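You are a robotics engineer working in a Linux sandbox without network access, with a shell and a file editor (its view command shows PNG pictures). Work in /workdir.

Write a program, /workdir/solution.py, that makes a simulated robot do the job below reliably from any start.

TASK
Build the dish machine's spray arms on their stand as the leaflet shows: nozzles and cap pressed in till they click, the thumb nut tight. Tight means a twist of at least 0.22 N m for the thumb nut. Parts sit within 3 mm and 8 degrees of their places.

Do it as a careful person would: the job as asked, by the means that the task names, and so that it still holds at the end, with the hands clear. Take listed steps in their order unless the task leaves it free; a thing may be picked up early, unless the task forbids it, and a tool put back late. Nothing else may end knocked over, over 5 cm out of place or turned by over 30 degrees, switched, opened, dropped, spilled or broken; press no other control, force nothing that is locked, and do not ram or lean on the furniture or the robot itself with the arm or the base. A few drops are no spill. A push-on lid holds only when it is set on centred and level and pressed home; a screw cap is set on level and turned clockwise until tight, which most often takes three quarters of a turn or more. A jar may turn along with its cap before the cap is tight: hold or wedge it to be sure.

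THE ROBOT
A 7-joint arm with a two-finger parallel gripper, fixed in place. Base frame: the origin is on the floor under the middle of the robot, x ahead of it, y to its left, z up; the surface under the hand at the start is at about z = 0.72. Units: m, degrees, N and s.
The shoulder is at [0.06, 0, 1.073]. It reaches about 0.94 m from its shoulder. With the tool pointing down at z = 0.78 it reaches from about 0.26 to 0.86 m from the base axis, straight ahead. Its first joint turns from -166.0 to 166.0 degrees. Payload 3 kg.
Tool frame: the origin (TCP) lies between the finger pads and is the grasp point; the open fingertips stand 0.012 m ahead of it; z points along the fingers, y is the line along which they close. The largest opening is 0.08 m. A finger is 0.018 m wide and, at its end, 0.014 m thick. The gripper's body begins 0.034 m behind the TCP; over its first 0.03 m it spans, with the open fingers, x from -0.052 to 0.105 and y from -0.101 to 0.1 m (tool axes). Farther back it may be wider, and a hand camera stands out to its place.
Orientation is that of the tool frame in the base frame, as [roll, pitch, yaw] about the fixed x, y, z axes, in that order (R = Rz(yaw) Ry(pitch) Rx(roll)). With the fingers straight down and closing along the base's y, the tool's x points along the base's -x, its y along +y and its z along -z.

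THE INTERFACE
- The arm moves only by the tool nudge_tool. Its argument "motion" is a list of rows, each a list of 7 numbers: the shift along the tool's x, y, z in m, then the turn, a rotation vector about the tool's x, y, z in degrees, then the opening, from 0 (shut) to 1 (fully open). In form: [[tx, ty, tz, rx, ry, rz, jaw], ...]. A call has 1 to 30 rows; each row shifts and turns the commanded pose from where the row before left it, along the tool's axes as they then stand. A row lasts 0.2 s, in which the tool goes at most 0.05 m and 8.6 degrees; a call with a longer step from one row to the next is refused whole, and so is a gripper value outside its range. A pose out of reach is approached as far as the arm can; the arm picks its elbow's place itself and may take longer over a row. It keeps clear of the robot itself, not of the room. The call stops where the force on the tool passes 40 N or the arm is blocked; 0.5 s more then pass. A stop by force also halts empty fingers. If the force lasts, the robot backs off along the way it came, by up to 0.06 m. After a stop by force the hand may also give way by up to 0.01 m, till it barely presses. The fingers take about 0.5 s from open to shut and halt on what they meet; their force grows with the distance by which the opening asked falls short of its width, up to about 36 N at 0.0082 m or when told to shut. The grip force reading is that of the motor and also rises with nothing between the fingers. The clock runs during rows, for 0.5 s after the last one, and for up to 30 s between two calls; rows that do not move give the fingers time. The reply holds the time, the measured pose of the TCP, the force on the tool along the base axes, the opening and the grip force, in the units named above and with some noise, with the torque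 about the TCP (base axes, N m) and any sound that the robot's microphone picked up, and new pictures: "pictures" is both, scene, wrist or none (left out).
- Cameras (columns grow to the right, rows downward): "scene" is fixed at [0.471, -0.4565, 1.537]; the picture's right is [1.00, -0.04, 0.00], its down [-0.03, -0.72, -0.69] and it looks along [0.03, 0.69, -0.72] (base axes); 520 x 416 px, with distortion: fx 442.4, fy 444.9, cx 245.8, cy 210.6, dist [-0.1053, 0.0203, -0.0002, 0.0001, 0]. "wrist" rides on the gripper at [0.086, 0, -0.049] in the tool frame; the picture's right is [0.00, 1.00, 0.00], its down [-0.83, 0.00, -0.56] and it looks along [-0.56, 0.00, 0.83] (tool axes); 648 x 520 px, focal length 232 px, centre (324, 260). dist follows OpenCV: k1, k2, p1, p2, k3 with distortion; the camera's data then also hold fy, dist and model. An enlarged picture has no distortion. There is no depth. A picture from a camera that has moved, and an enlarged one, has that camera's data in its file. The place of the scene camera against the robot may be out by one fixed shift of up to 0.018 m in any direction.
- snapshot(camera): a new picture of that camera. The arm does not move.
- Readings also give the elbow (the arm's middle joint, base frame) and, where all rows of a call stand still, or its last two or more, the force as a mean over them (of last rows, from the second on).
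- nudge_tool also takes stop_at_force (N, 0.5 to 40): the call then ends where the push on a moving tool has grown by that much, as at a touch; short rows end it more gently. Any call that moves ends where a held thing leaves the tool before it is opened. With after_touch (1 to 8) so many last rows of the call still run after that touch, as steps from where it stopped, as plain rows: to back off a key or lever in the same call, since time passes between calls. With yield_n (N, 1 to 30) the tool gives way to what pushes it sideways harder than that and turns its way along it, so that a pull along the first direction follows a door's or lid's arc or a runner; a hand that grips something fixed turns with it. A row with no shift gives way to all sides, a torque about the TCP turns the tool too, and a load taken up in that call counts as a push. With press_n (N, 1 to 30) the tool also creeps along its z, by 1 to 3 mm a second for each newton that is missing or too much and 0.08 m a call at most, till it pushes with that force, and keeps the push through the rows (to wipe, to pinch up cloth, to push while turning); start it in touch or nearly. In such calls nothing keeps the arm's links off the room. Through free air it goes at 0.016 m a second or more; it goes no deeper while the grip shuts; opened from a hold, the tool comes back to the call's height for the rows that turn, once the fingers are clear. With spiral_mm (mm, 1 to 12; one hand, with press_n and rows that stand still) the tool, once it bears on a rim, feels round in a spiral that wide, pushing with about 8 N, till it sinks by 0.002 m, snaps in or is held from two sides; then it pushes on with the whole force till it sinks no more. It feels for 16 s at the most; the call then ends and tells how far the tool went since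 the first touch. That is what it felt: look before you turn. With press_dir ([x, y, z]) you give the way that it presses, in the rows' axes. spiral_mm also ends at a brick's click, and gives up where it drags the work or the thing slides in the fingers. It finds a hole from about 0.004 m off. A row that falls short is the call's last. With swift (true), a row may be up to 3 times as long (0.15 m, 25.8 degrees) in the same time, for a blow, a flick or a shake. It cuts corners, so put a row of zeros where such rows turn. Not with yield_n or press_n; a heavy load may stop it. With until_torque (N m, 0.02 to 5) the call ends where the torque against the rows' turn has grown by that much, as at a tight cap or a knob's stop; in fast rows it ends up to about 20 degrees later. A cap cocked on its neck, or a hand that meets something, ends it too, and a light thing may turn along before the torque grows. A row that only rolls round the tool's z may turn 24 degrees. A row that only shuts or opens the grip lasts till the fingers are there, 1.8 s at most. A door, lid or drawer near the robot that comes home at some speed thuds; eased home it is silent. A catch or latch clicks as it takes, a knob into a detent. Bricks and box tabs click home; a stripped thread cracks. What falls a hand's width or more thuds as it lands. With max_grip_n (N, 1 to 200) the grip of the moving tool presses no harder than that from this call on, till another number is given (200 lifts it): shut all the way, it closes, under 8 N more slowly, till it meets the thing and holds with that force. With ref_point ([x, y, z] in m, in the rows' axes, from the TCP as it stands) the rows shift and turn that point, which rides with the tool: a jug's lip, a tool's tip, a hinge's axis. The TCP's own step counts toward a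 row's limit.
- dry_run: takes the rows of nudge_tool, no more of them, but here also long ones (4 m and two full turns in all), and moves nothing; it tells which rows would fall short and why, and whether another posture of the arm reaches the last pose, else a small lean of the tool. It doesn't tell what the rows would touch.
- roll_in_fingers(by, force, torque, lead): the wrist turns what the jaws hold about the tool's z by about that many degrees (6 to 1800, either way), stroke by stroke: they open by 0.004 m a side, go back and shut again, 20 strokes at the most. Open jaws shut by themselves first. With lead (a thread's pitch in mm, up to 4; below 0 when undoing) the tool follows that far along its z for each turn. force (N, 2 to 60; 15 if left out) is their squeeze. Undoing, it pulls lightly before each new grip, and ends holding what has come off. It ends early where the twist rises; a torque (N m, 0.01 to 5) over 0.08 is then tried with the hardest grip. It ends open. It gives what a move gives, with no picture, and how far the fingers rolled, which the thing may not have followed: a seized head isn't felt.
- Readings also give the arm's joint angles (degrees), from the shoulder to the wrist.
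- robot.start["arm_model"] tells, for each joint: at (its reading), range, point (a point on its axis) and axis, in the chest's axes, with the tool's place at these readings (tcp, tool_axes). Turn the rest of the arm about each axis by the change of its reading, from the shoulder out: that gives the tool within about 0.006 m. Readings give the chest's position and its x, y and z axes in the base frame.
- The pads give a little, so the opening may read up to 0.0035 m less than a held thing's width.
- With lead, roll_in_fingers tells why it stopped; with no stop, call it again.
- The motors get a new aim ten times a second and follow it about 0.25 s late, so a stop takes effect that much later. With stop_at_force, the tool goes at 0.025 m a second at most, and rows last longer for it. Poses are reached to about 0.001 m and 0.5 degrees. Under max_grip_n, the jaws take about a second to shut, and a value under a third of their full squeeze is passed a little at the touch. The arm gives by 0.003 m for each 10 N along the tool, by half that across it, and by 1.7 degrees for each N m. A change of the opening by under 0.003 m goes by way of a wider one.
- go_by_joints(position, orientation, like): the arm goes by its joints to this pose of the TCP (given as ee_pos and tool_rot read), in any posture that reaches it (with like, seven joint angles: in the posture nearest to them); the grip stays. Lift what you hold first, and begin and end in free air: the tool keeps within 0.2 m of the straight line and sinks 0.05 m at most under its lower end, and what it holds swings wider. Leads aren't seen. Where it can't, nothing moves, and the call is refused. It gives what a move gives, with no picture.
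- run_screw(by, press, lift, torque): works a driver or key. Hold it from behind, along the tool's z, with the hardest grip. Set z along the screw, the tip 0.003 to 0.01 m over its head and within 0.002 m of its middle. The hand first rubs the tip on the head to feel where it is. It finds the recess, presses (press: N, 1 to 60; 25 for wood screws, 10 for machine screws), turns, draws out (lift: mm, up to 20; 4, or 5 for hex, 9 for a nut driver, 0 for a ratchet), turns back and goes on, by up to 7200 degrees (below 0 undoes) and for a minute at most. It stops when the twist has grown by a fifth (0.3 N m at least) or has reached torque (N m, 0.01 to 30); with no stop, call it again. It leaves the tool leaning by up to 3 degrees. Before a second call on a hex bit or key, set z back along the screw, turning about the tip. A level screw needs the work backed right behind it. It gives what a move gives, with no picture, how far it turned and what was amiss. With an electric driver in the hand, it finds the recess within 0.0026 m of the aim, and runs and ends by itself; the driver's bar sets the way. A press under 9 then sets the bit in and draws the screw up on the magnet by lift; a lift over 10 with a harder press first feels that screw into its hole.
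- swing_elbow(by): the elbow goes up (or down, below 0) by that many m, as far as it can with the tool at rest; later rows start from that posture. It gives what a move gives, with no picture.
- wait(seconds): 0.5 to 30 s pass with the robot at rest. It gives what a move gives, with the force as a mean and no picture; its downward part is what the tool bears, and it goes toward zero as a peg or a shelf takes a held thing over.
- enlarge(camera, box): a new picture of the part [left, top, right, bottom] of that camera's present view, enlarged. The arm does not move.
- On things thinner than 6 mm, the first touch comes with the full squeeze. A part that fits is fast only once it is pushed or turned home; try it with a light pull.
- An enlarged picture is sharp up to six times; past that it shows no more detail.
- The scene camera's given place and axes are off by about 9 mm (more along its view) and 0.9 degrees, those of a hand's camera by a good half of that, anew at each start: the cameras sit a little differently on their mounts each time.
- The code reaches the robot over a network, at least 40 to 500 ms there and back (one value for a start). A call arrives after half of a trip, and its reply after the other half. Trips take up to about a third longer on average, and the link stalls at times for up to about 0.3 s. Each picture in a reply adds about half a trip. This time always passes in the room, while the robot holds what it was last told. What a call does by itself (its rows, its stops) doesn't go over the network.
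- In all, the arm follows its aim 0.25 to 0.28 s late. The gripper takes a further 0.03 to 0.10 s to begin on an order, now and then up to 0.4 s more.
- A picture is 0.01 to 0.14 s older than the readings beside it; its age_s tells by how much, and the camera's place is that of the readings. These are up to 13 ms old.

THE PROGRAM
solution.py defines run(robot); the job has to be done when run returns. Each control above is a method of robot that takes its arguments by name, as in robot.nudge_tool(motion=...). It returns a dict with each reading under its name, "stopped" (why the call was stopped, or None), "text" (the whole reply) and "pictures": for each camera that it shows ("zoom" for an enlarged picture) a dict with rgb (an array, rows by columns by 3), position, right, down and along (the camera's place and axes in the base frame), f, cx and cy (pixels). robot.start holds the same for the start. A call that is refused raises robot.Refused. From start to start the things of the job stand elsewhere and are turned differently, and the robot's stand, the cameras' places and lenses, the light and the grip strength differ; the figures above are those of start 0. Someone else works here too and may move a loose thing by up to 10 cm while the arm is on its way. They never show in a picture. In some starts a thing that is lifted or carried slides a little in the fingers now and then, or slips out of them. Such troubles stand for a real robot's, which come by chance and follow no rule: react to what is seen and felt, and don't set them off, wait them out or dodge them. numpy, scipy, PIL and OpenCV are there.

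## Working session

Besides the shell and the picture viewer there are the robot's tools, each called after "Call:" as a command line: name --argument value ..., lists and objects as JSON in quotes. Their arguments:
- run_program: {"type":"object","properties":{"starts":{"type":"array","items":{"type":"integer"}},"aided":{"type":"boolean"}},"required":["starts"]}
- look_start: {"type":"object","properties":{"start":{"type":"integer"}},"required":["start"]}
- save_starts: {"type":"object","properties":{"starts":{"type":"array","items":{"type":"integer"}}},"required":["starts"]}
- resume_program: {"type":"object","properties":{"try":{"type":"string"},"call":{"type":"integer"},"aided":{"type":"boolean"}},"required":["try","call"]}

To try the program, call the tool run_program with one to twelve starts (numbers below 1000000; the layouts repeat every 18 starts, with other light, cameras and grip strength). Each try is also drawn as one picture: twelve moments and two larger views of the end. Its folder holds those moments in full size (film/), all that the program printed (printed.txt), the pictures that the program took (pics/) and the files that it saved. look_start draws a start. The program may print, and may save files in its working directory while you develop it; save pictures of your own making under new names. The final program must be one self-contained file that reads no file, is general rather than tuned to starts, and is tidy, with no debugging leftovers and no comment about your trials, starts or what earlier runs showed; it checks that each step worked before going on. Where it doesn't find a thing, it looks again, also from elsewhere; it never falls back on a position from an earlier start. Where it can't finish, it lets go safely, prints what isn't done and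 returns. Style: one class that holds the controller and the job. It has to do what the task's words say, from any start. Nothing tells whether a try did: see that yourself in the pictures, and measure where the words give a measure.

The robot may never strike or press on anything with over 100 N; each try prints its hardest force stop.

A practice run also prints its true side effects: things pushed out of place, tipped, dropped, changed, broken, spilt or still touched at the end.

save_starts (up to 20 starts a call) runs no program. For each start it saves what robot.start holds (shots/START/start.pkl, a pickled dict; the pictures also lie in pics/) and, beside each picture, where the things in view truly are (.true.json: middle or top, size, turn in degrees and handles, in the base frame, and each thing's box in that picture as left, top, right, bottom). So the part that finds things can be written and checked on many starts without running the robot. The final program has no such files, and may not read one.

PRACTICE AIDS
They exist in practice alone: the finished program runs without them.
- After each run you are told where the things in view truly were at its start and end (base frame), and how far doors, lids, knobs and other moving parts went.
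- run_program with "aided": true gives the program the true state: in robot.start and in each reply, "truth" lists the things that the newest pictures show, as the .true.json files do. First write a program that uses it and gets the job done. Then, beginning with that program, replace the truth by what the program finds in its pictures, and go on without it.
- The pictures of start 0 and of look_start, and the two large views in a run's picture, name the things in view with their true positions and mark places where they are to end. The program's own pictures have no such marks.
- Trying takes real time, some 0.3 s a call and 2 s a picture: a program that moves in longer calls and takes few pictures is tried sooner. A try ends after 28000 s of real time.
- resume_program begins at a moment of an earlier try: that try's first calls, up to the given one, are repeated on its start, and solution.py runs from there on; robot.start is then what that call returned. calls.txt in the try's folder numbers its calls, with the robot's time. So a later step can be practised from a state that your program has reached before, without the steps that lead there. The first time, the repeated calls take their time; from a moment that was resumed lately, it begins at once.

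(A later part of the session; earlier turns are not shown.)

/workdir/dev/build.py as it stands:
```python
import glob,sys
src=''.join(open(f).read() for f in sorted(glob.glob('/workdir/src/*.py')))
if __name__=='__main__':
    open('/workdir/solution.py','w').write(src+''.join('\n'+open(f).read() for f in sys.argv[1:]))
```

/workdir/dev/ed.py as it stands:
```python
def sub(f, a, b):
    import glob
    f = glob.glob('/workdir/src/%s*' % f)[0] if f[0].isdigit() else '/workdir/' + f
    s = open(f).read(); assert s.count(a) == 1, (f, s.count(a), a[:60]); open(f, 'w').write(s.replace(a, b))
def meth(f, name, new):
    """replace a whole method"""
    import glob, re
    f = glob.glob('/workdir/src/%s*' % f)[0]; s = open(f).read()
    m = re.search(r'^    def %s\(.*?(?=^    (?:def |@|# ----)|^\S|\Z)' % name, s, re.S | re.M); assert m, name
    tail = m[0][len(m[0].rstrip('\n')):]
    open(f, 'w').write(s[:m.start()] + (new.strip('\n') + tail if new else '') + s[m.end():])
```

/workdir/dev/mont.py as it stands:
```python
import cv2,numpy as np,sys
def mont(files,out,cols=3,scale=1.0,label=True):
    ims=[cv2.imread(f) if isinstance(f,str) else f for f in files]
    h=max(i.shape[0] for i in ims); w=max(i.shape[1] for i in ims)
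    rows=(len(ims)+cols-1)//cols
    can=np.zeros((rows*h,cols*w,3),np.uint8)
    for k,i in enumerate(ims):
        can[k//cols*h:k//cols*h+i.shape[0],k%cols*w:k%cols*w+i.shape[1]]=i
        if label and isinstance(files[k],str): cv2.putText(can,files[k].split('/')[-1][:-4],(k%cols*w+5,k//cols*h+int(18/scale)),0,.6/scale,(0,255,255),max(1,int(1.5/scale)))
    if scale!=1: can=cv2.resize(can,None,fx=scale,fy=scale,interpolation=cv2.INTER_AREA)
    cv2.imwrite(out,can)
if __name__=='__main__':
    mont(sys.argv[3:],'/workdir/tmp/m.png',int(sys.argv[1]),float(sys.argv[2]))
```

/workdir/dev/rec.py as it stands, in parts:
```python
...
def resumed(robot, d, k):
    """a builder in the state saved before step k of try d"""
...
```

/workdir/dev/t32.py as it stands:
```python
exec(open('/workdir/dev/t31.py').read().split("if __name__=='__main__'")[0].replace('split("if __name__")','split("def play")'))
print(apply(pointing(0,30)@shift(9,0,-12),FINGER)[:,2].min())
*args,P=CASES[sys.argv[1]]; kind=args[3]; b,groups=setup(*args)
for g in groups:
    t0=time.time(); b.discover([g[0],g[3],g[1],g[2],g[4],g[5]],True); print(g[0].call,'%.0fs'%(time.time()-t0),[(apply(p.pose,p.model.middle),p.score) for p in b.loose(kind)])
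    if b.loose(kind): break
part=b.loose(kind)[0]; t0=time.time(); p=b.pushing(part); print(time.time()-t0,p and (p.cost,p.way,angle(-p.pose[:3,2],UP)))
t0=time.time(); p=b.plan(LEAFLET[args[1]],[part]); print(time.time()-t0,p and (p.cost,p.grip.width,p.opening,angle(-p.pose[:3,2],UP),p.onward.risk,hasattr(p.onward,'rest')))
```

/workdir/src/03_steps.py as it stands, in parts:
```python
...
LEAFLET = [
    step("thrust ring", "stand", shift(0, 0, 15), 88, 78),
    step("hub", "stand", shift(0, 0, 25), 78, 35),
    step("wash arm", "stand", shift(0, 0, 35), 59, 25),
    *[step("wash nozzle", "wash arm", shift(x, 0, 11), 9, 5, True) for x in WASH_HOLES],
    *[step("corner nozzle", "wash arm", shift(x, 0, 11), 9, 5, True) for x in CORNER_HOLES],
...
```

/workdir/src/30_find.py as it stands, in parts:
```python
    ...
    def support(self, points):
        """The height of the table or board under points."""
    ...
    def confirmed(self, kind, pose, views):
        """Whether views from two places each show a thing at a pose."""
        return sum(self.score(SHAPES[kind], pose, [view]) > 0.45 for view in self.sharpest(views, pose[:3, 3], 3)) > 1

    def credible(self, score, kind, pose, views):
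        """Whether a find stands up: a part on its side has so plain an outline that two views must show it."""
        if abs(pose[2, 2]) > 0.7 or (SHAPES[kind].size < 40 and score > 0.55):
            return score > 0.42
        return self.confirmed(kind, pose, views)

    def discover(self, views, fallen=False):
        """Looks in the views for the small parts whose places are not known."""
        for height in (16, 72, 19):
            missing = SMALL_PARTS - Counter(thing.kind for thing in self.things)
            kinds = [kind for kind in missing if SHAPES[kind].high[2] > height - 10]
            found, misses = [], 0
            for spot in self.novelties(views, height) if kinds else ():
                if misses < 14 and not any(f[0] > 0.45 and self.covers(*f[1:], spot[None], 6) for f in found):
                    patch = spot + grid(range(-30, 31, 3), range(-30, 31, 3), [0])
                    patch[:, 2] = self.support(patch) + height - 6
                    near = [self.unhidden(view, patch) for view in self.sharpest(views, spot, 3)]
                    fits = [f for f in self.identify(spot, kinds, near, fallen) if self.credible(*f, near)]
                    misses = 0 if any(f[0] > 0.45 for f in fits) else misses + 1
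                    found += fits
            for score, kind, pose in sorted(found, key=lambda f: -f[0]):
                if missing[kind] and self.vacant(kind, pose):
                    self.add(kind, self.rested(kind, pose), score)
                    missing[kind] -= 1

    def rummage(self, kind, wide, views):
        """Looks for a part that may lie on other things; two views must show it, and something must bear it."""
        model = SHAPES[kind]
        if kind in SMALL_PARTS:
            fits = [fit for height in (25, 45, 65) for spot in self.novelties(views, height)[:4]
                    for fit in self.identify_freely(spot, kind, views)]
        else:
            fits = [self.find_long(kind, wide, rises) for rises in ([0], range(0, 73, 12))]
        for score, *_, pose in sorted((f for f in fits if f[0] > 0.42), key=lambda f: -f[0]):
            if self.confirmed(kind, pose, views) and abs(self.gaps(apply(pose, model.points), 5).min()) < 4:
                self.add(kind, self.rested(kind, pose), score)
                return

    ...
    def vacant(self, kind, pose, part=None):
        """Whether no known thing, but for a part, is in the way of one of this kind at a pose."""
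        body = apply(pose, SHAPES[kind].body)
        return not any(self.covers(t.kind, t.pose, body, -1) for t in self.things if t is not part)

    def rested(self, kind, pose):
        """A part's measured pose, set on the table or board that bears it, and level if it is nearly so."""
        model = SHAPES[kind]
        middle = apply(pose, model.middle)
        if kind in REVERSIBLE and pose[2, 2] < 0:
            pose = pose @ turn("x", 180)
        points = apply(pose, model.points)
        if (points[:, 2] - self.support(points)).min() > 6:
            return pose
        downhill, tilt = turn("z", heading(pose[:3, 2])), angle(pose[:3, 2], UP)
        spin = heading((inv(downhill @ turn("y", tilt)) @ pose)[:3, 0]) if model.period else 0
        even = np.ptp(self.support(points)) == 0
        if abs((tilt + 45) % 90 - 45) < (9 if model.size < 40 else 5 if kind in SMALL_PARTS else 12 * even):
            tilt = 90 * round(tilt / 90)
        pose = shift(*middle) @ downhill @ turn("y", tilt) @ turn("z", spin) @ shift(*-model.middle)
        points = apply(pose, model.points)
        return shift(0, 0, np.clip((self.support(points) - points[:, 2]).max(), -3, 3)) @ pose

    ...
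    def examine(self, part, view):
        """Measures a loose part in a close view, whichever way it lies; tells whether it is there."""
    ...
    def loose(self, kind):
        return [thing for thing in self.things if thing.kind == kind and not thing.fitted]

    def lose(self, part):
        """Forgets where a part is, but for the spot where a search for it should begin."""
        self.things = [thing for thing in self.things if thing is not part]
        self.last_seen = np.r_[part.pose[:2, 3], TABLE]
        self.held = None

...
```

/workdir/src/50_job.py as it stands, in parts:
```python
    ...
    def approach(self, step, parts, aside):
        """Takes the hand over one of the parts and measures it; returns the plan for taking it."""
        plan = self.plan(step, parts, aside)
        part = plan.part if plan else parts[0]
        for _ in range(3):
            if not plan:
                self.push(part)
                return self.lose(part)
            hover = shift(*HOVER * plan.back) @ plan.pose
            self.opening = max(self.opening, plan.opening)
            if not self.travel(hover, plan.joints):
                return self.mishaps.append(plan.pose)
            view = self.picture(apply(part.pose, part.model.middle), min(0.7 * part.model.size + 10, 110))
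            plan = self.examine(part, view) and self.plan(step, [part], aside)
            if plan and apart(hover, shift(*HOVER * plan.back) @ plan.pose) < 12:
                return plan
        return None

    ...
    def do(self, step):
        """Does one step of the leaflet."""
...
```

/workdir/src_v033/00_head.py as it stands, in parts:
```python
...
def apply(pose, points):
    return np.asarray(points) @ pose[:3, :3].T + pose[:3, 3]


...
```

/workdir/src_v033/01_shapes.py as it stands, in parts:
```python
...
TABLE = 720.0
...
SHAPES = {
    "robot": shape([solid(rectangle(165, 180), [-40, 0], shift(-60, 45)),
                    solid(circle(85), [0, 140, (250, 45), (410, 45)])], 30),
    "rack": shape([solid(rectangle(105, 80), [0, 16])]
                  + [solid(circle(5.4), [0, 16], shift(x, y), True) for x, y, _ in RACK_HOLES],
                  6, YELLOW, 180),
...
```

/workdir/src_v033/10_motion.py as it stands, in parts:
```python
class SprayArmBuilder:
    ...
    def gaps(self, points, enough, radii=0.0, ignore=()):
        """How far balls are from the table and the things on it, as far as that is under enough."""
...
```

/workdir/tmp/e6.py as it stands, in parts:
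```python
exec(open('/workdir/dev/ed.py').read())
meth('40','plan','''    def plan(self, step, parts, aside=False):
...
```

```bash
cd /workdir && cat > /tmp/e.py <<'E'
exec(open('dev/ed.py').read())
sub('30',"if (points[:, 2] - self.support(points)).min() > 6:","if (points[:, 2] - self.support(points)).min() > 3:")
meth('30','credible','''
    def credible(self, score, kind, pose, views, fallen):
        """Whether a find stands up: two views must show a doubtful one, or the plain outline of a ring on edge."""
        lying = abs(pose[2, 2]) < 0.7
        clear = score > (0.56 if fallen or lying else 0.42) and not (lying and SHAPES[kind].size > 40)
        return clear or (score > 0.4 and self.confirmed(kind, pose, views))
''')
sub('30',"self.credible(*f, near)]","self.credible(*f, near, fallen)]")
sub('50',"""            plan = self.examine(part, view) and self.plan(step, [part], aside)
""","""            if not self.examine(part, view):
                return self.lose(part)
            plan = self.plan(step, [part], aside)
""")
E
python3 /tmp/e.py; cat dev/eng.py; (python3 dev/t32.py noz; python3 dev/t32.py hub) > tmp/o1.txt 2>&1 & (python3 dev/t32.py hub45; python3 dev/t32.py hubloop) > tmp/o2.txt 2>&1; wait; cat tmp/o1.txt tmp/o2.txt
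```

```text
import sys,pickle,time,json,glob,os; sys.path.insert(0,'/workdir/dev')
from build import src
open('/workdir/tmp/sol_%d.py'%(os.getpid()%8),'w').write(src)
exec(compile(src,'/workdir/tmp/sol_%d.py'%(os.getpid()%8),'exec'))
from mont import mont
np.set_printoptions(precision=2,suppress=True,linewidth=200)
def draw(v,model,pose,view,crop=True,size=430,im=None):
    pts,px,n,d=v.edges(model,pose,view)
    im=view.rgb[...,::-1].copy(); lo=np.zeros(2,int); hi=view.size
    if crop: lo=np.clip(px.min(0)-12,0,view.size-20).astype(int); hi=np.clip(px.max(0)+12,20,view.size).astype(int)
    s=size/max(hi-lo); im=cv2.resize(im[lo[1]:hi[1],lo[0]:hi[0]],None,fx=s,fy=s,interpolation=cv2.INTER_CUBIC)
    for p in (px-lo+.5)*s-.5: cv2.circle(im,tuple(np.rint(np.clip(p,-1e4,1e4)*8).astype(int)),7,(255,0,255),-1,cv2.LINE_AA,3)
    return im
def shot(i): return pickle.load(open(f'/workdir/shots/{i}/start.pkl','rb'))
NAMES={'spindle stand':'stand','square hub':'hub','long wash arm':'wash arm','square spacer':'spacer','short rinse arm':'rinse arm','bronze collar':'collar','spindle cap':'cap'}
def truth(i):
    out={}
    for f in glob.glob(f'/workdir/shots/{i%18}/pics/*.true.json'):
        d=json.load(open(f))
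        for t in (d if isinstance(d,list) else d['things']): out[tuple(t['centre'])]=Record(kind=NAMES.get(t['name'],t['name']),c=np.array(t['centre'])*1000,yaw=t['yaw'],tilt=t['tilt'])
    return list(out.values())
def calls(d):
    f=open(f'/workdir/runs/{d}/calls.pkl','rb'); out=[]
    while 1:
        try: out.append(pickle.load(f))
        except Exception: return out
def loadviews(d,fix=None):
    C=calls(d); cur=[None]
    rb=Record(start=C[0][2],snapshot=lambda **k:{'pictures':{'wrist':cur[0]}}); b=SprayArmBuilder(rb); V=[]
    if fix is not None: b.camera_fix=fix
    for i,(n,k,r) in enumerate(C[1:],1):
        if isinstance(r,str): continue
        if 'ee_pos' in r: b.note(r)
        for c,p in r['pictures'].items():
            if k.get('camera')=='wrist': cur[0]=p; V.append(b.picture()); V[-1].call=i; V[-1].tool=b.tool; V[-1].truth=r.get('truth'); V[-1].width=b.width
    return b,V,C
0.0
221 3s [(array([565.11, 308.8 , 729.45]), np.float64(0.41983003041858996))]
6.843690395355225 (np.float64(-3.3236251732199094), array([ -6.95, -39.39,   0.  ]), np.float64(0.0036237034220402906))
7.7183544635772705 (np.float64(55.9446133382314), 24, 33, np.float64(15.000000427661538), np.float64(0.0006176842256141956), True)
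0.0
66 9s [(array([ 556.86, -149.29,  747.89]), np.float64(0.6557669973037549))]
1.9393277168273926 (np.float64(-23.282213556658327), array([20.  , 34.64,  0.  ]), np.float64(0.0036237034220402906))
2.053037405014038 (np.float64(47.71429937837576), 33, 47, np.float64(10.149608415372079), np.float64(0.00839290702293462), True)
0.0
87 8s [(array([238.33, 526.1 , 742.98]), np.float64(0.6152618751202616))]
0.04155540466308594 None
0.09452080726623535 (np.float64(22.89918678430316), 33, 47, np.float64(45.048026672512684), np.float64(0.13067172949095385), False)
0.0
94 7s [(array([366.39, 764.45, 740.02]), np.float64(0.6027584109327675))]
2.643291711807251 (np.float64(-15.098321113120768), array([ 6.95, 39.39,  0.  ]), np.float64(0.0036237034220402906))
1.4887866973876953 (np.float64(32.47315189718625), 24, 33, np.float64(38.13752570175447), np.float64(0.06363245061520235), True)
```

```bash
cd /workdir && for d in 033_start138 033_start113 035_start121 035_start109 035_start107 035_start110 035_start111 035_start112; do echo "== $d"; awk '/^[0-9]/{n=$1; t=$3; c=$4" "$5} /# STEP/{s=$3} /LOSE|DROP/{print "s" s, "c" n, t, c, $0}' runs/$d/trace.txt | tail -4; done; cat dev/build.py; cat tmp/case.py; head -5 runs/035_start121/calls.txt
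```

```text
== 033_start138
s1 c62 126.8 go_by travel<line_up    # LOSE hub [ 496.9 -116.8  884.7]
s1 c156 None enlar approach<fetch    # LOSE hub [-171.3 -370.9  743.8]
== 033_start113
s1 c60 None enlar approach<fetch    # LOSE hub [208.1 618.5 728. ]
s8 c218 384.5 go_by travel<line_up    # LOSE wash nozzle [341.5 471.9 892.3]
== 035_start121
s1 c317 None enlar approach<fetch    # LOSE hub [ 535.5 -481.8  754.5]
s1 c377 None enlar search    # LOSE hub [-992.1  -60.7  789. ]
s1 c383 None enlar search    # LOSE hub [-1040.2   -80.7   789. ]
s1 c389 None enlar search    # LOSE hub [-1065.5   -57.8   789. ]
== 035_start109
s12 c550 None enlar search    # LOSE rinse arm [-352.2 1081.7  725.3]
s12 c556 None enlar search    # LOSE rinse arm [-351.8 1082.8  724.5]
s12 c632 None enlar search    # LOSE rinse arm [-240.8  968.5  720.8]
s12 c642 None enlar search    # LOSE rinse arm [-548.4  737.6  719.6]
== 035_start107
s11 c725 1244.0 nudge push<approach    # LOSE spacer [559.6 242.8 738.2]
s11 c765 None enlar search    # LOSE spacer [ 522.7 -913.5  723.9]
s11 c798 None enlar approach<fetch    # LOSE spacer [570.1 254.1 752.8]
s11 c850 1449.0 nudge push<approach    # LOSE spacer [535.4 211.5 752.8]
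== 035_start110
s13 c453 None enlar search    # LOSE collar [300.2 423.4 735. ]
s13 c463 None enlar search    # LOSE collar [300.2 423.4 735. ]
s13 c473 None enlar search    # LOSE collar [300.1 423.4 735. ]
s13 c483 None enlar search    # LOSE collar [300.2 423.2 735. ]
== 035_start111
s1 c104 None enlar search    # LOSE hub [271.5 534.1 743.7]
s1 c114 None enlar search    # LOSE hub [271.6 534.2 743. ]
s1 c124 None enlar search    # LOSE hub [271.4 533.9 743.7]
s1 c134 None enlar search    # LOSE hub [271.5 534.1 743. ]
== 035_start112
s0 c52 108.8 nudge travel<line_up    # DROP thrust ring [-18.2   5.4 193.9]
s0 c53 110.0 nudge travel<line_up    # LOSE thrust ring [440.8 481.  901.1]
s1 c90 173.7 nudge fetch    # LOSE hub [315.5 711.4 752.7]
import glob,sys
src=''.join(open(f).read() for f in sorted(glob.glob('/workdir/src/*.py')))
if __name__=='__main__':
    open('/workdir/solution.py','w').write(src+''.join('\n'+open(f).read() for f in sys.argv[1:]))
CASE=('033_start113',8,(596,-38))
1 0.3 s snapshot
2 2.3 s go_by_joints
3 3.8 s nudge_tool
4 4.1 s snapshot
5 4.8 s enlarge
```

```bash
cd /workdir && for d in 035_start121 035_start109 035_start107 035_start110 035_start111; do echo "== $d"; awk '/^[0-9]/{n=$1; t=$3; c=$4" "$5} /# STEP/{s=$3} /LOSE/{ if (c ~ /travel/) print "s" s, "c" n, t, c, $0}' runs/$d/trace.txt | tail -1; done
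cat > dev/x10.py <<'E'
CASES = {126.8: ('033_start138', 1, (559, 152)), 384.5: ('033_start113', 8, (596, -38)), 173.7: ('035_start112', 1, (315, 712))}
exec(open('/workdir/tmp/case.py').read())
def run(robot):
    import traceback
    d, k, was = CASES[min(CASES, key=lambda t: abs(t - robot.start['time_s']))]
    b = resumed(robot, d, k); b.aim = b.tool; kind = LEAFLET[k].kind; b.opening = b.width
    b.lose(min(b.loose(kind), key=lambda t: norm(t.pose[:2, 3] - was))); b.last_seen = np.r_[b.tool[:2, 3], TABLE]
    try: b.do(LEAFLET[k]); print('done')
    except RuntimeError as e: print(e)
    except Exception: print(traceback.format_exc())
E
```

```text
== 035_start121
s1 c84 178.3 nudge travel<line_up    # LOSE hub [498.1  15.2 867.8]
== 035_start109
s12 c434 905.8 nudge travel<line_up    # LOSE rinse arm [375.6 441.8 853.9]
== 035_start107
s11 c630 1087.3 nudge travel<line_up    # LOSE spacer [630.3 408.3 808.2]
== 035_start110
s13 c433 710.1 nudge travel<line_up    # LOSE collar [346.4 413.2 868.1]
== 035_start111
s1 c84 164.5 go_by travel<line_up    # LOSE hub [429.4 427.7 884.7]
```

```bash
cd /workdir && python3 - <<'E'
s=open('dev/x10.py').read().split('\n')
s[0]="CASES = {126.8: ('033_start138', 1, (559, 152)), 384.5: ('033_start113', 8, (596, -38)), 173.7: ('035_start112', 1, (315, 712)), 178.3: ('035_start121', 1, (478, 287)), 905.8: ('035_start109', 12, (91, 538)), 1087.3: ('035_start107', 11, (535, 587)), 710.1: ('035_start110', 13, (136, 445)), 164.5: ('035_start111', 1, (261, 570))}"
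del s[1]
open('dev/x10.py','w').write('\n'.join(s))
E
python3 dev/build.py dev/rec.py dev/x10.py
```

```text
(no output)
```

Call:
resume_program --try "033_start138" --call 62

```text
start 138: the program ran to its end; ended at 271 s after 75 calls; force stops 0; side effects: none; picture: runs/036_start138/film.png
truly, at the start (base frame, m): spindle stand middle [0.496, -0.172, 0.785], turned -91.0 degrees; thrust ring middle [0.602, 0.269, 0.731], turned -10.0 degrees; square hub middle [0.559, 0.152, 0.763], turned 79.0 degrees; long wash arm middle [0.314, -0.147, 0.73], turned -89.0 degrees; square spacer middle [0.581, 0.074, 0.737], turned 159.0 degrees; short rinse arm middle [0.428, 0.336, 0.733], turned 161.0 degrees; bronze collar middle [0.265, 0.138, 0.725], turned -4.0 degrees; thumb nut middle [0.333, 0.145, 0.736], turned -74.0 degrees; spindle cap middle [0.495, 0.135, 0.736], turned -63.0 degrees; wash nozzle middle [0.378, -0.572, 0.732], turned -3.0 degrees; wash nozzle middle [0.283, -0.396, 0.732], turned 48.0 degrees; wash nozzle middle [0.248, -0.282, 0.732], turned 30.0 degrees; wash nozzle middle [0.39, -0.253, 0.732], turned 5.0 degrees; wash nozzle middle [0.377, -0.307, 0.732], turned 83.0 degrees; wash nozzle middle [0.306, -0.555, 0.732], turned -180.0 degrees; corner nozzle middle [0.255, -0.417, 0.732], turned 135.0 degrees
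truly, at the end (base frame, m): spindle stand middle [0.496, -0.172, 0.785], turned -91.0 degrees; thrust ring middle [0.496, -0.171, 0.74], turned -106.0 degrees; square hub middle [0.496, -0.172, 0.779], turned 0.0 degrees; long wash arm middle [0.314, -0.147, 0.73], turned -89.0 degrees; square spacer middle [0.581, 0.074, 0.737], turned 159.0 degrees; short rinse arm middle [0.428, 0.336, 0.733], turned 161.0 degrees; bronze collar middle [0.265, 0.138, 0.725], turned -4.0 degrees; thumb nut middle [0.333, 0.145, 0.736], turned -74.0 degrees; spindle cap middle [0.494, 0.135, 0.736], turned -63.0 degrees; wash nozzle middle [0.378, -0.572, 0.732], turned -3.0 degrees; wash nozzle middle [0.283, -0.396, 0.732], turned 48.0 degrees; wash nozzle middle [0.248, -0.282, 0.732], turned 30.0 degrees; wash nozzle middle [0.39, -0.253, 0.732], turned 5.0 degrees; wash nozzle middle [0.377, -0.307, 0.732], turned 83.0 degrees; wash nozzle middle [0.306, -0.555, 0.732], turned -180.0 degrees; corner nozzle middle [0.255, -0.417, 0.732], turned 135.0 degrees
done
```

Call:
resume_program --try "033_start113" --call 218

```text
start 113: the program ran to its end; ended at 1089 s after 181 calls; force stops 0; side effects: grey nozzle on the floor; picture: runs/037_start113/film.png
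truly, at the start (base frame, m): spindle stand middle [0.402, 0.399, 0.785], turned -44.0 degrees; thrust ring middle [0.276, 0.698, 0.733], turned 53.0 degrees; square hub middle [0.209, 0.618, 0.763], turned 175.0 degrees; long wash arm middle [0.284, 0.32, 0.73], turned -46.0 degrees; square spacer middle [0.443, 0.543, 0.732], turned 23.0 degrees; short rinse arm middle [-0.009, 0.697, 0.733], turned 5.0 degrees; bronze collar middle [0.131, 0.643, 0.733], turned -101.0 degrees; thumb nut middle [0.082, 0.446, 0.728], turned -142.0 degrees; spindle cap middle [0.176, 0.761, 0.736], turned -91.0 degrees; wash nozzle middle [0.288, 0.222, 0.732], turned 143.0 degrees; wash nozzle middle [0.452, 0.089, 0.732], turned -154.0 degrees; wash nozzle middle [0.596, -0.038, 0.732], turned 167.0 degrees; wash nozzle middle [0.678, 0.038, 0.732], turned 144.0 degrees; wash nozzle middle [0.42, 0.143, 0.732], turned 165.0 degrees; wash nozzle middle [0.731, 0.283, 0.732], turned 111.0 degrees; corner nozzle middle [0.598, 0.39, 0.732], turned -67.0 degrees
truly, at the end (base frame, m): spindle stand middle [0.402, 0.399, 0.785], turned -44.0 degrees; thrust ring middle [0.402, 0.399, 0.74], turned 76.0 degrees; square hub middle [0.402, 0.399, 0.779], turned 136.0 degrees; long wash arm middle [0.401, 0.399, 0.765], turned -44.0 degrees; square spacer middle [0.443, 0.543, 0.732], turned 23.0 degrees; short rinse arm middle [-0.009, 0.697, 0.733], turned 5.0 degrees; bronze collar middle [0.131, 0.643, 0.733], turned -101.0 degrees; thumb nut middle [0.082, 0.446, 0.728], turned -142.0 degrees; spindle cap middle [0.176, 0.761, 0.736], turned -91.0 degrees; wash nozzle middle [0.364, 0.435, 0.778], turned -149.0 degrees; wash nozzle middle [0.467, 0.335, 0.778], turned -102.0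 degrees; wash nozzle middle [0.336, 0.462, 0.778], turned -176.0 degrees; wash nozzle middle [0.439, 0.362, 0.778], turned 152.0 degrees; wash nozzle middle [0.495, 0.308, 0.778], turned 176.0 degrees; corner nozzle middle [0.598, 0.39, 0.732], turned -67.0 degrees; corner nozzle middle [0.476, 0.209, 0.732], turned 84.0 degrees
the wash nozzle could not be fitted
```

Call:
resume_program --try "035_start112" --call 90

```text
start 112: the program ran to its end; ended at 272 s after 63 calls; force stops 0; side effects: none; picture: runs/038_start112/film.png
truly, at the start (base frame, m): spindle stand middle [0.449, 0.464, 0.785], turned -45.0 degrees; thrust ring middle [0.238, 0.654, 0.733], turned 15.0 degrees; square hub middle [0.315, 0.712, 0.763], turned -51.0 degrees; long wash arm middle [0.305, 0.31, 0.73], turned -49.0 degrees; square spacer middle [0.094, 0.79, 0.732], turned 156.0 degrees; short rinse arm middle [0.175, 0.622, 0.736], turned -46.0 degrees; bronze collar middle [0.202, 0.776, 0.733], turned -142.0 degrees; thumb nut middle [0.104, 0.486, 0.728], turned 113.0 degrees; spindle cap middle [0.321, 0.619, 0.729], turned -110.0 degrees; wash nozzle middle [0.61, 0.429, 0.732], turned 82.0 degrees; wash nozzle middle [0.795, 0.227, 0.732], turned 21.0 degrees; wash nozzle middle [0.701, 0.337, 0.732], turned 65.0 degrees; wash nozzle middle [0.551, 0.066, 0.732], turned 73.0 degrees; wash nozzle middle [0.772, 0.296, 0.732], turned 26.0 degrees; wash nozzle middle [0.414, 0.29, 0.732], turned 40.0 degrees; corner nozzle middle [0.477, 0.08, 0.732], turned 156.0 degrees
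truly, at the end (base frame, m): spindle stand middle [0.449, 0.464, 0.785], turned -45.0 degrees; thrust ring middle [0.449, 0.464, 0.74], turned -4.0 degrees; square hub middle [0.449, 0.464, 0.779], turned -135.0 degrees; long wash arm middle [0.305, 0.31, 0.73], turned -49.0 degrees; square spacer middle [0.094, 0.79, 0.732], turned 156.0 degrees; short rinse arm middle [0.175, 0.622, 0.736], turned -46.0 degrees; bronze collar middle [0.202, 0.776, 0.733], turned -142.0 degrees; thumb nut middle [0.104, 0.486, 0.728], turned 113.0 degrees; spindle cap middle [0.321, 0.619, 0.729], turned -110.0 degrees; wash nozzle middle [0.61, 0.429, 0.732], turned 82.0 degrees; wash nozzle middle [0.795, 0.227, 0.732], turned 21.0 degrees; wash nozzle middle [0.701, 0.337, 0.732], turned 65.0 degrees; wash nozzle middle [0.551, 0.066, 0.732], turned 73.0 degrees; wash nozzle middle [0.772, 0.296, 0.732], turned 26.0 degrees; wash nozzle middle [0.414, 0.29, 0.732], turned 40.0 degrees; corner nozzle middle [0.477, 0.08, 0.732], turned 156.0 degrees
done
```

Call:
resume_program --try "035_start121" --call 84

```text
start 121: the program ran to its end; ended at 256 s after 31 calls; force stops 0; side effects: none; picture: runs/039_start121/film.png
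truly, at the start (base frame, m): spindle stand middle [0.478, -0.09, 0.785], turned -90.0 degrees; thrust ring middle [0.601, -0.004, 0.725], turned -131.0 degrees; square hub middle [0.478, 0.287, 0.763], turned 133.0 degrees; long wash arm middle [0.313, -0.097, 0.73], turned -90.0 degrees; square spacer middle [0.579, 0.265, 0.74], turned 48.0 degrees; short rinse arm middle [0.463, 0.376, 0.735], turned -177.0 degrees; bronze collar middle [0.246, 0.125, 0.725], turned -168.0 degrees; thumb nut middle [0.463, 0.119, 0.728], turned -27.0 degrees; spindle cap middle [0.277, 0.39, 0.729], turned 84.0 degrees; wash nozzle middle [0.274, -0.433, 0.732], turned 7.0 degrees; wash nozzle middle [0.401, -0.223, 0.732], turned -153.0 degrees; wash nozzle middle [0.24, -0.065, 0.732], turned -156.0 degrees; wash nozzle middle [0.617, -0.273, 0.732], turned 10.0 degrees; wash nozzle middle [0.443, -0.575, 0.732], turned -112.0 degrees; wash nozzle middle [0.607, -0.469, 0.732], turned 148.0 degrees; corner nozzle middle [0.585, -0.227, 0.732], turned 2.0 degrees
truly, at the end (base frame, m): spindle stand middle [0.478, -0.09, 0.785], turned -90.0 degrees; thrust ring middle [0.478, -0.09, 0.74], turned -8.0 degrees; square hub middle [0.478, -0.09, 0.779], turned 90.0 degrees; long wash arm middle [0.313, -0.097, 0.73], turned -90.0 degrees; square spacer middle [0.579, 0.265, 0.74], turned 48.0 degrees; short rinse arm middle [0.463, 0.376, 0.735], turned -177.0 degrees; bronze collar middle [0.246, 0.125, 0.725], turned -168.0 degrees; thumb nut middle [0.463, 0.119, 0.728], turned -27.0 degrees; spindle cap middle [0.277, 0.39, 0.729], turned 84.0 degrees; wash nozzle middle [0.274, -0.433, 0.732], turned 7.0 degrees; wash nozzle middle [0.401, -0.223, 0.732], turned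 -153.0 degrees; wash nozzle middle [0.24, -0.065, 0.732], turned -156.0 degrees; wash nozzle middle [0.617, -0.273, 0.732], turned 10.0 degrees; wash nozzle middle [0.443, -0.575, 0.732], turned -112.0 degrees; wash nozzle middle [0.607, -0.469, 0.732], turned 148.0 degrees; corner nozzle middle [0.585, -0.227, 0.732], turned 2.0 degrees
done
```

```bash
cd /workdir && grep -vE "refit search|enlar|snaps|look<search|travel<look" runs/037_start113/trace.txt | cut -c1-190 | head -90
```

```text
   # add robot 1.00 [ 12.4  45.  925.1] tilt 0
210 3/1 386.0 wait resumed p[307.5 489.7 924.2] r[179.9 0.1 0.9] F[ 0.4 -0.8 -0.7] Mz0.01 w17.6 q[ 60 12 3 127 -1 42 -117]
   # LOSE wash nozzle [595.9 -37.7 720. ]
   # STEP 8 wash nozzle call 210
   # add wash nozzle 0.73 [363.8 434.8 778.5] tilt 1
   # plan wash nozzle 19.8s NONE
   # DRAG wash nozzle [363.8 434.8 778.5] NONE
   # LOSE wash nozzle [364.1 434.8 766.5]
   # add wash nozzle 0.77 [438.7 362.5 778.2] tilt 1
   # plan wash nozzle 24.0s NONE
   # DRAG wash nozzle [438.7 362.5 778.2] NONE
   # LOSE wash nozzle [438.9 362.6 766.2]
   # add wash nozzle 0.81 [438.7 362.6 777.7] tilt 1
   # plan wash nozzle 18.7s NONE
   # DRAG wash nozzle [438.7 362.6 777.7] NONE
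   # LOSE wash nozzle [438.9 362.7 765.7]
   # add wash nozzle 0.81 [439.  362.7 777.4] tilt 1
   # plan wash nozzle 22.5s NONE
   # DRAG wash nozzle [439.  362.7 777.4] NONE
   # LOSE wash nozzle [439.1 362.9 765.4]
   # add wash nozzle 0.72 [466.6 335.6 778. ] tilt 2
   # plan wash nozzle 20.7s NONE
   # DRAG wash nozzle [466.6 335.6 778. ] NONE
   # LOSE wash nozzle [466.8 335.3 766. ]
   # add wash nozzle 0.80 [466.6 335.3 778.6] tilt 2
   # plan wash nozzle 23.3s NONE
   # DRAG wash nozzle [466.6 335.3 778.6] NONE
   # LOSE wash nozzle [466.9 335.4 766.6]
   # add wash nozzle 0.78 [466.4 335.3 778.2] tilt 1
   # plan wash nozzle 23.7s NONE
   # DRAG wash nozzle [466.4 335.3 778.2] NONE
   # LOSE wash nozzle [466.7 335.3 766.2]
   # add wash nozzle 0.78 [466.5 335.7 777.8] tilt 1
   # plan wash nozzle 22.8s NONE
   # DRAG wash nozzle [466.5 335.7 777.8] NONE
   # LOSE wash nozzle [466.7 335.8 765.8]
   # add wash nozzle 0.80 [466.7 335.5 777.9] tilt 1
   # plan wash nozzle 20.2s NONE
   # DRAG wash nozzle [466.7 335.5 777.9] NONE
   # LOSE wash nozzle [467.  335.6 765.9]
   # add wash nozzle 0.78 [467.  335.7 777.3] tilt 1
   # plan wash nozzle 22.2s NONE
   # DRAG wash nozzle [467.  335.7 777.3] NONE
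   # LOSE wash nozzle [467.3 335.8 765.3]
   # add wash nozzle 0.79 [466.7 335.5 778. ] tilt 2
   # plan wash nozzle 21.1s NONE
   # DRAG wash nozzle [466.7 335.5 778. ] NONE
   # LOSE wash nozzle [467.  335.6 766. ]
   # add wash nozzle 0.75 [466.8 335.7 777.6] tilt 1
   # plan wash nozzle 19.1s NONE
   # DRAG wash nozzle [466.8 335.7 777.6] NONE
   # LOSE wash nozzle [466.9 335.9 765.6]
   # add wash nozzle 0.80 [466.8 335.5 777.9] tilt 1
   # plan wash nozzle 24.6s NONE
   # DRAG wash nozzle [466.8 335.5 777.9] NONE
   # LOSE wash nozzle [467.1 335.6 765.9]
   # add wash nozzle 0.79 [466.7 335.6 777.8] tilt 1
   # plan wash nozzle 20.3s NONE
   # DRAG wash nozzle [466.7 335.6 777.8] NONE
   # LOSE wash nozzle [466.9 335.7 765.8]
   # add wash nozzle 0.78 [466.7 335.5 778. ] tilt 2
   # plan wash nozzle 22.8s NONE
   # DRAG wash nozzle [466.7 335.5 778. ] NONE
   # LOSE wash nozzle [467.1 335.5 766. ]
   # add wash nozzle 0.79 [466.6 335.6 777.5] tilt 1
   # plan wash nozzle 25.6s NONE
   # DRAG wash nozzle [466.6 335.6 777.5] NONE
   # LOSE wash nozzle [466.8 335.6 765.5]
   # add wash nozzle 0.76 [466.5 335.5 777.9] tilt 0
   # plan wash nozzle 24.3s NONE
   # DRAG wash nozzle [466.5 335.5 777.9] NONE
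   # LOSE wash nozzle [466.5 335.6 765.9]
   # add wash nozzle 0.80 [466.5 335.5 777.9] tilt 1
   # plan wash nozzle 18.4s NONE
   # DRAG wash nozzle [466.5 335.5 777.9] NONE
   # LOSE wash nozzle [466.8 335.6 765.9]
```

```bash
cd /workdir && cat > /tmp/e.py <<'E'
exec(open('dev/ed.py').read())
sub('30',"""            if self.confirmed(kind, pose, views) and abs(self.gaps(apply(pose, model.points), 5).min()) < 4:
""","""            borne = abs(self.gaps(apply(pose, model.points), 5).min()) < 4
            if borne and self.vacant(kind, pose) and self.confirmed(kind, pose, views):
""")
E
python3 /tmp/e.py; cat dev/t30.py; ls runs/037_start113/pics | head -8; ls runs/037_start113/film; tail -3 runs/034_start113/trace.txt | cut -c1-200;  cat runs/034_start113/printed.txt
```

```text
# crops of views around a point: dir:state:from:x,y,z:R ... -> tmp/a.png (4 views each)
exec(open('/workdir/dev/t17.py').read().split("if __name__")[0])
out=[]
for arg in sys.argv[1:]:
    d,k,a,P,R=arg.split(':'); k,a,P,R=int(k),int(a),np.array(eval(P),float),float(R)
    fix=pickle.load(open(f'runs/{d}/state{k:02d}.pkl','rb'))['fix']
    b,V,C=loadviews(d,fix); ims=[]; eyes=[]
    for v in V:
        if a<=v.call:
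            px,dep=b.project(v,P[None]); px=px[0]; r=R*v.f/dep[0]
            if dep[0]>0 and (px>r*.6).all() and (px<v.size-r*.6).all() and v.f/dep[0]>1.0 and all(norm(v.pose[:3,3]-e)>60 for e in eyes):
                im=cv2.getRectSubPix(v.rgb[...,::-1].copy(),(int(2*r),int(2*r)),tuple(map(float,px))); im=cv2.resize(im,(260,260),interpolation=cv2.INTER_CUBIC)
                cv2.putText(im,'%s %d %.1f'%(d[4:],v.call,v.f/dep[0]),(3,15),0,.5,(0,255,255)); ims.append(im); eyes.append(v.pose[:3,3])
    out+=(ims+[np.zeros((260,260,3),np.uint8)]*4)[:4]; del V,C
mont(out,'tmp/a.png',4)
257_wrist.json
257_wrist.png
258_zoom.json
258_zoom.png
259_zoom.json
259_zoom.png
262_wrist.json
262_wrist.png
00_382s.png
01_431s.png
02_513s.png
03_553s.png
04_594s.png
05_675s.png
06_716s.png
07_797s.png
08_839s.png
09_883s.png
10_1041s.png
11_1089s.png
281 114/28 524.5 nudge press_home<put p[305.9 487.6 825.2] r[179.8 0.1 1. ] F[ 0.4 -0.2 -0.5] Mz0.01 w39.9 q[ 63 24 0 128 0 29 -118]
282 115/28 None enlar seated<put
   # refit seated wash nozzle 0.74 at [307.5 488.8 778.1] d [-0.1 -0.3  0.5] [ 0.2 -0.2  0. ] tilt 0
done
```

View /workdir/runs/037_start113/film.png

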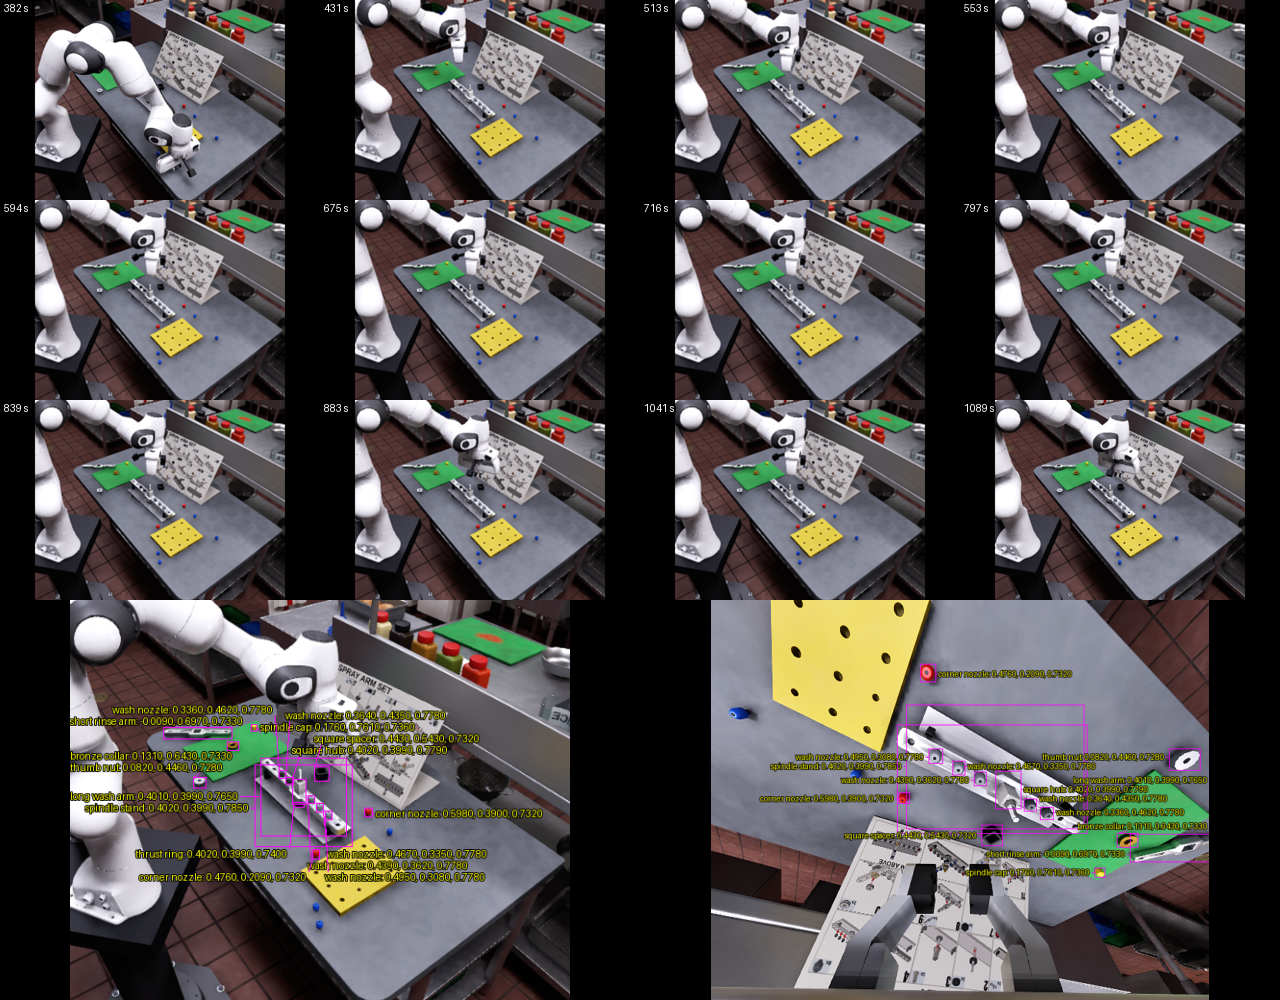

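```bash
cd /workdir && python3 dev/build.py dev/rec.py dev/x10.py; for d in 036_start138 038_start112 039_start121; do echo == $d; grep -E "#" runs/$d/trace.txt | grep -vE "refit search|add robot" | cut -c1-150; done
```

```text
== 036_start138
   # LOSE hub [559.5 152.1 728. ]
   # STEP 1 hub call 54
   # TRAVEL FAILED [475.7 -95.2 990.5]
   # add hub 0.65 [ 557.  -149.1  747.8] tilt 111
   # plan hub 2.3s cost 47.8 grip 26.5 risk 0.0 open 14 tilt 10 lift -1 [ 571.9 -163.   748.8]
   # refit examine hub 0.73 at [ 556.9 -149.1  747.3] d [ 0.2 -0.1 -0.1] [ 0. -0.  0.] tilt 112
   # plan hub 2.3s cost 36.2 grip 28.5 risk 0.0 open 14 tilt 23 lift -1 [ 564.8 -163.4  753.2]
   # refit examine hub 0.69 at [ 557.1 -149.2  747.3] d [ 0.4 -0.7 -0.2] [-0.9 -0.5  0.1] tilt 110
   # plan hub 1.0s cost 61.8 grip 26.0 risk 7.7 open 14 tilt 46 lift 18.1 [ 560.  -170.4  753.1]
   # refit examine hub 0.69 at [ 556.9 -149.2  747.6] d [ 0.1 -0.1 -0.1] [-0.3  0.   0.1] tilt 111
   # plan hub 1.6s cost 33.3 grip 26.5 risk 0.0 open 14 tilt 22 lift -1 [ 564.3 -162.9  752. ]
   # plan hub 1.6s cost 33.3 grip 26.5 risk 0.0 open 14 tilt 22 lift -1 [ 564.3 -162.9  752. ]
   # refit examine hub 0.69 at [ 557.  -149.   747.9] d [-0.1  0.2 -0.1] [-0.1  0.1 -0.1] tilt 110
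   # plan hub 1.1s cost 60.8 grip 26.0 risk 7.7 open 14 tilt 46 lift 18.1 [ 559.9 -170.2  753.1]
   # refit examine hub 0.71 at [ 556.9 -149.2  747.6] d [ 0.1 -0.1 -0.1] [-0.2 -0.1  0. ] tilt 111
   # plan hub 1.9s cost 33.1 grip 26.5 risk 0.0 open 14 tilt 22 lift -1 [ 564.3 -162.9  751.9]
   # refit examine hub 0.65 at [ 556.8 -149.3  747.9] d [-0.1  0.1 -0.1] [-0.4  0.2 -0.1] tilt 110
   # plan hub 1.1s cost 60.1 grip 26.0 risk 7.7 open 14 tilt 46 lift 18.1 [ 559.7 -170.5  753.3]
   # plan hub 1.3s cost 60.1 grip 26.0 risk 7.7 open 14 tilt 46 lift 18.1 [ 559.7 -170.5  753.3]
   # refit examine hub 0.71 at [ 556.9 -149.1  747.7] d [ 0.1 -0.1 -0.1] [-0.1 -0.   0. ] tilt 111
   # plan hub 1.9s cost 33.0 grip 26.5 risk 0.0 open 14 tilt 22 lift -1 [ 564.3 -162.8  752. ]
   # refit examine hub 0.68 at [ 556.8 -148.8  747.9] d [-0.1  0.3 -0.2] [-0.   0.2 -0. ] tilt 110
   # plan hub 1.7s cost 33.1 grip 26.5 risk 0.0 open 14 tilt 22 lift -1 [ 564.2 -162.5  752.2]
   # SET DOWN True
   # plan hub 0.2s cost 24.0 grip 21.5 risk 0.1 open 14 tilt 35 lift 0 [ 434.1 -489.4  760.7]
   # refit examine hub 0.58 at [ 423.6 -471.2  756.5] d [ 0.1 -0.  -0.2] [-1.3 -0.6  0.1] tilt 94
   # plan hub 0.1s cost 20.4 grip 19.5 risk 0.3 open 14 tilt 45 lift 0 [ 434.8 -490.6  763.9]
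   # held hub 0.50 d [0.7 0.  4.5] [-0.2 -2.  -0.1]
   # refit measure_base stand 0.78 at [ 496.1 -171.9  787.4] d [ 0.  -0.9  0. ] [0. 0. 0.] tilt 0
   # held hub 0.55 d [ 1.1  0.  -1.1] [ 0.  -0.4 -0.2]
   # refit measure_base stand 0.82 at [ 496.2 -171.8  787.4] d [0.1 0.1 0.1] [0. 0. 0.] tilt 0
   # aim [ 502.6 -165.5  803.2] lift 0.0
   # insert hub OK False [ 0.  -0.3  1.6] [3.5 2.3 0.8]
   # refit seated hub 0.49 at [ 496.5 -171.8  778.7] d [ 0.3 -0.1 -0.7] [-0.3  0.3  0.7] tilt 0
== 038_start112
   # LOSE hub [314.8 711.5 728. ]
   # STEP 1 hub call 84
   # TRAVEL FAILED [288.8 696.8 990.5]
   # add hub 0.62 [367.3 764.6 739.9] tilt 97
   # plan hub 0.6s cost 27.3 grip 26.5 risk 0.1 open 14 tilt 22 lift -1 [364.4 758.4 746.9]
   # refit examine hub 0.64 at [366.9 764.5 740. ] d [-0.2 -0.3 -0.1] [1.7 0.6 0.1] tilt 95
   # plan hub 1.5s cost 26.8 grip 26.5 risk 0.1 open 14 tilt 25 lift -1 [364.3 758.  747.3]
   # SET DOWN True
   # plan hub 0.2s cost 27.4 grip 21.5 risk 0.6 open 14 tilt 35 lift 0 [230.5 675.5 752.8]
   # refit examine hub 0.65 at [232.  676.3 746.3] d [-0.1 -0.1  0.2] [-0.   0.1 -0. ] tilt 100
   # plan hub 0.2s cost 27.3 grip 21.5 risk 0.6 open 14 tilt 35 lift 0 [231.7 676.1 752.6]
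   # held hub 0.55 d [ 0.1 -0.4  0.7] [ 0.   0.4 -0. ]
   # refit measure_base stand 0.00 at [449.5 464.2 787.4] d [0. 0. 0.] [ 0.  0. -0.] tilt 0
   # held hub 0.54 d [-0.  0. -0.] [ 0.  0. -0.]
   # refit measure_base stand 0.00 at [449.5 464.2 787.4] d [0. 0. 0.] [ 0.  0. -0.] tilt 0
   # held hub 0.54 d [ 0. -0.  0.] [0. 0. 0.]
   # refit measure_base stand 0.28 at [449.5 464.2 787.4] d [0. 0. 0.] [ 0.  0. -0.] tilt 0
   # FIND WORK
   # refit find_work stand 0.56 at [449.5 464.2 787.4] d [ 0.  -0.1 -0. ] [ 0.  0. -0.] tilt 0
   # held hub 0.54 d [ 0.  0. -0.] [ 0.   0.1 -0. ]
   # refit measure_base stand 0.00 at [449.5 464.2 787.4] d [0. 0. 0.] [ 0. -0. -0.] tilt 0
   # aim [444.3 468.9 777.8] lift 0.0
   # insert hub OK False [0.2 0.1 1.5] [0.5 0.4 1.5]
   # refit seated hub 0.55 at [449.3 464.3 780. ] d [-0.2  0.2  0.6] [ 0.6  0.4 -0. ] tilt 1
== 039_start121
   # LOSE hub [476.9 286.  728. ]
   # STEP 1 hub call 74
   # add hub 0.59 [519.7  59.9 779.6] tilt 44
   # plan hub 0.2s cost 2.8 grip 0.0 risk 1.8 open 14 tilt 44 lift 9.0 [541.4  60.1 802.4]
   # refit examine hub 0.62 at [519.8  60.1 779.7] d [ 0. -0.  0.] [-0.  0. -0.] tilt 44
   # plan hub 0.1s cost 2.0 grip 0.0 risk 1.8 open 14 tilt 44 lift 9.0 [541.5  60.3 802.6]
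   # held hub 0.65 d [-0.6 -0.1 -0.1] [-0.  -0.  -0.1]
   # refit measure_base stand 0.77 at [477.9 -90.3 787.1] d [-0.4 -0.4 -0. ] [-0.  0. -0.] tilt 0
   # aim [477.7 -90.3 811.3] lift 8.2
   # insert hub OK False [ 0.6 -0.1  9. ] [-1.2  0.6  0.9]
   # refit seated hub 0.67 at [477.9 -90.3 779.5] d [0.1 0.  0.3] [ 0.   0.2 -0.1] tilt 0
```

Call:
resume_program --try "035_start109" --call 434

```text
start 109: the program ran to its end; ended at 952 s after 31 calls; force stops 0; side effects: none; picture: runs/040_start109/film.png
truly, at the start (base frame, m): spindle stand middle [0.452, 0.358, 0.785], turned -46.0 degrees; thrust ring middle [0.147, 0.389, 0.73], turned 171.0 degrees; square hub middle [0.202, 0.482, 0.763], turned 160.0 degrees; long wash arm middle [0.372, 0.222, 0.73], turned -41.0 degrees; square spacer middle [0.332, 0.612, 0.74], turned 152.0 degrees; short rinse arm middle [0.091, 0.538, 0.736], turned -131.0 degrees; bronze collar middle [0.203, 0.709, 0.73], turned 22.0 degrees; thumb nut middle [0.221, 0.566, 0.736], turned -76.0 degrees; spindle cap middle [0.044, 0.585, 0.729], turned 31.0 degrees; wash nozzle middle [0.432, 0.074, 0.732], turned -158.0 degrees; wash nozzle middle [0.637, 0.241, 0.732], turned 7.0 degrees; wash nozzle middle [0.766, 0.211, 0.732], turned 9.0 degrees; wash nozzle middle [0.505, 0.045, 0.732], turned 159.0 degrees; wash nozzle middle [0.509, -0.023, 0.732], turned -133.0 degrees; wash nozzle middle [0.743, 0.172, 0.732], turned -92.0 degrees; corner nozzle middle [0.587, 0.38, 0.732], turned 127.0 degrees
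truly, at the end (base frame, m): spindle stand middle [0.452, 0.358, 0.785], turned -46.0 degrees; thrust ring middle [0.452, 0.359, 0.74], turned -145.0 degrees; square hub middle [0.452, 0.358, 0.779], turned 134.0 degrees; long wash arm middle [0.451, 0.358, 0.765], turned -46.0 degrees; square spacer middle [0.451, 0.358, 0.787], turned 134.0 degrees; short rinse arm middle [0.451, 0.358, 0.807], turned -136.0 degrees; bronze collar middle [0.203, 0.71, 0.73], turned 22.0 degrees; thumb nut middle [0.221, 0.566, 0.736], turned -76.0 degrees; spindle cap middle [0.044, 0.585, 0.729], turned 31.0 degrees; wash nozzle middle [0.487, 0.321, 0.778], turned 151.0 degrees; wash nozzle middle [0.361, 0.452, 0.778], turned -120.0 degrees; wash nozzle middle [0.514, 0.293, 0.778], turned 79.0 degrees; wash nozzle middle [0.542, 0.265, 0.778], turned -121.0 degrees; wash nozzle middle [0.415, 0.396, 0.778], turned 66.0 degrees; wash nozzle middle [0.388, 0.424, 0.778], turned -27.0 degrees; corner nozzle middle [0.569, 0.237, 0.778], turned -145.0 degrees
done
```

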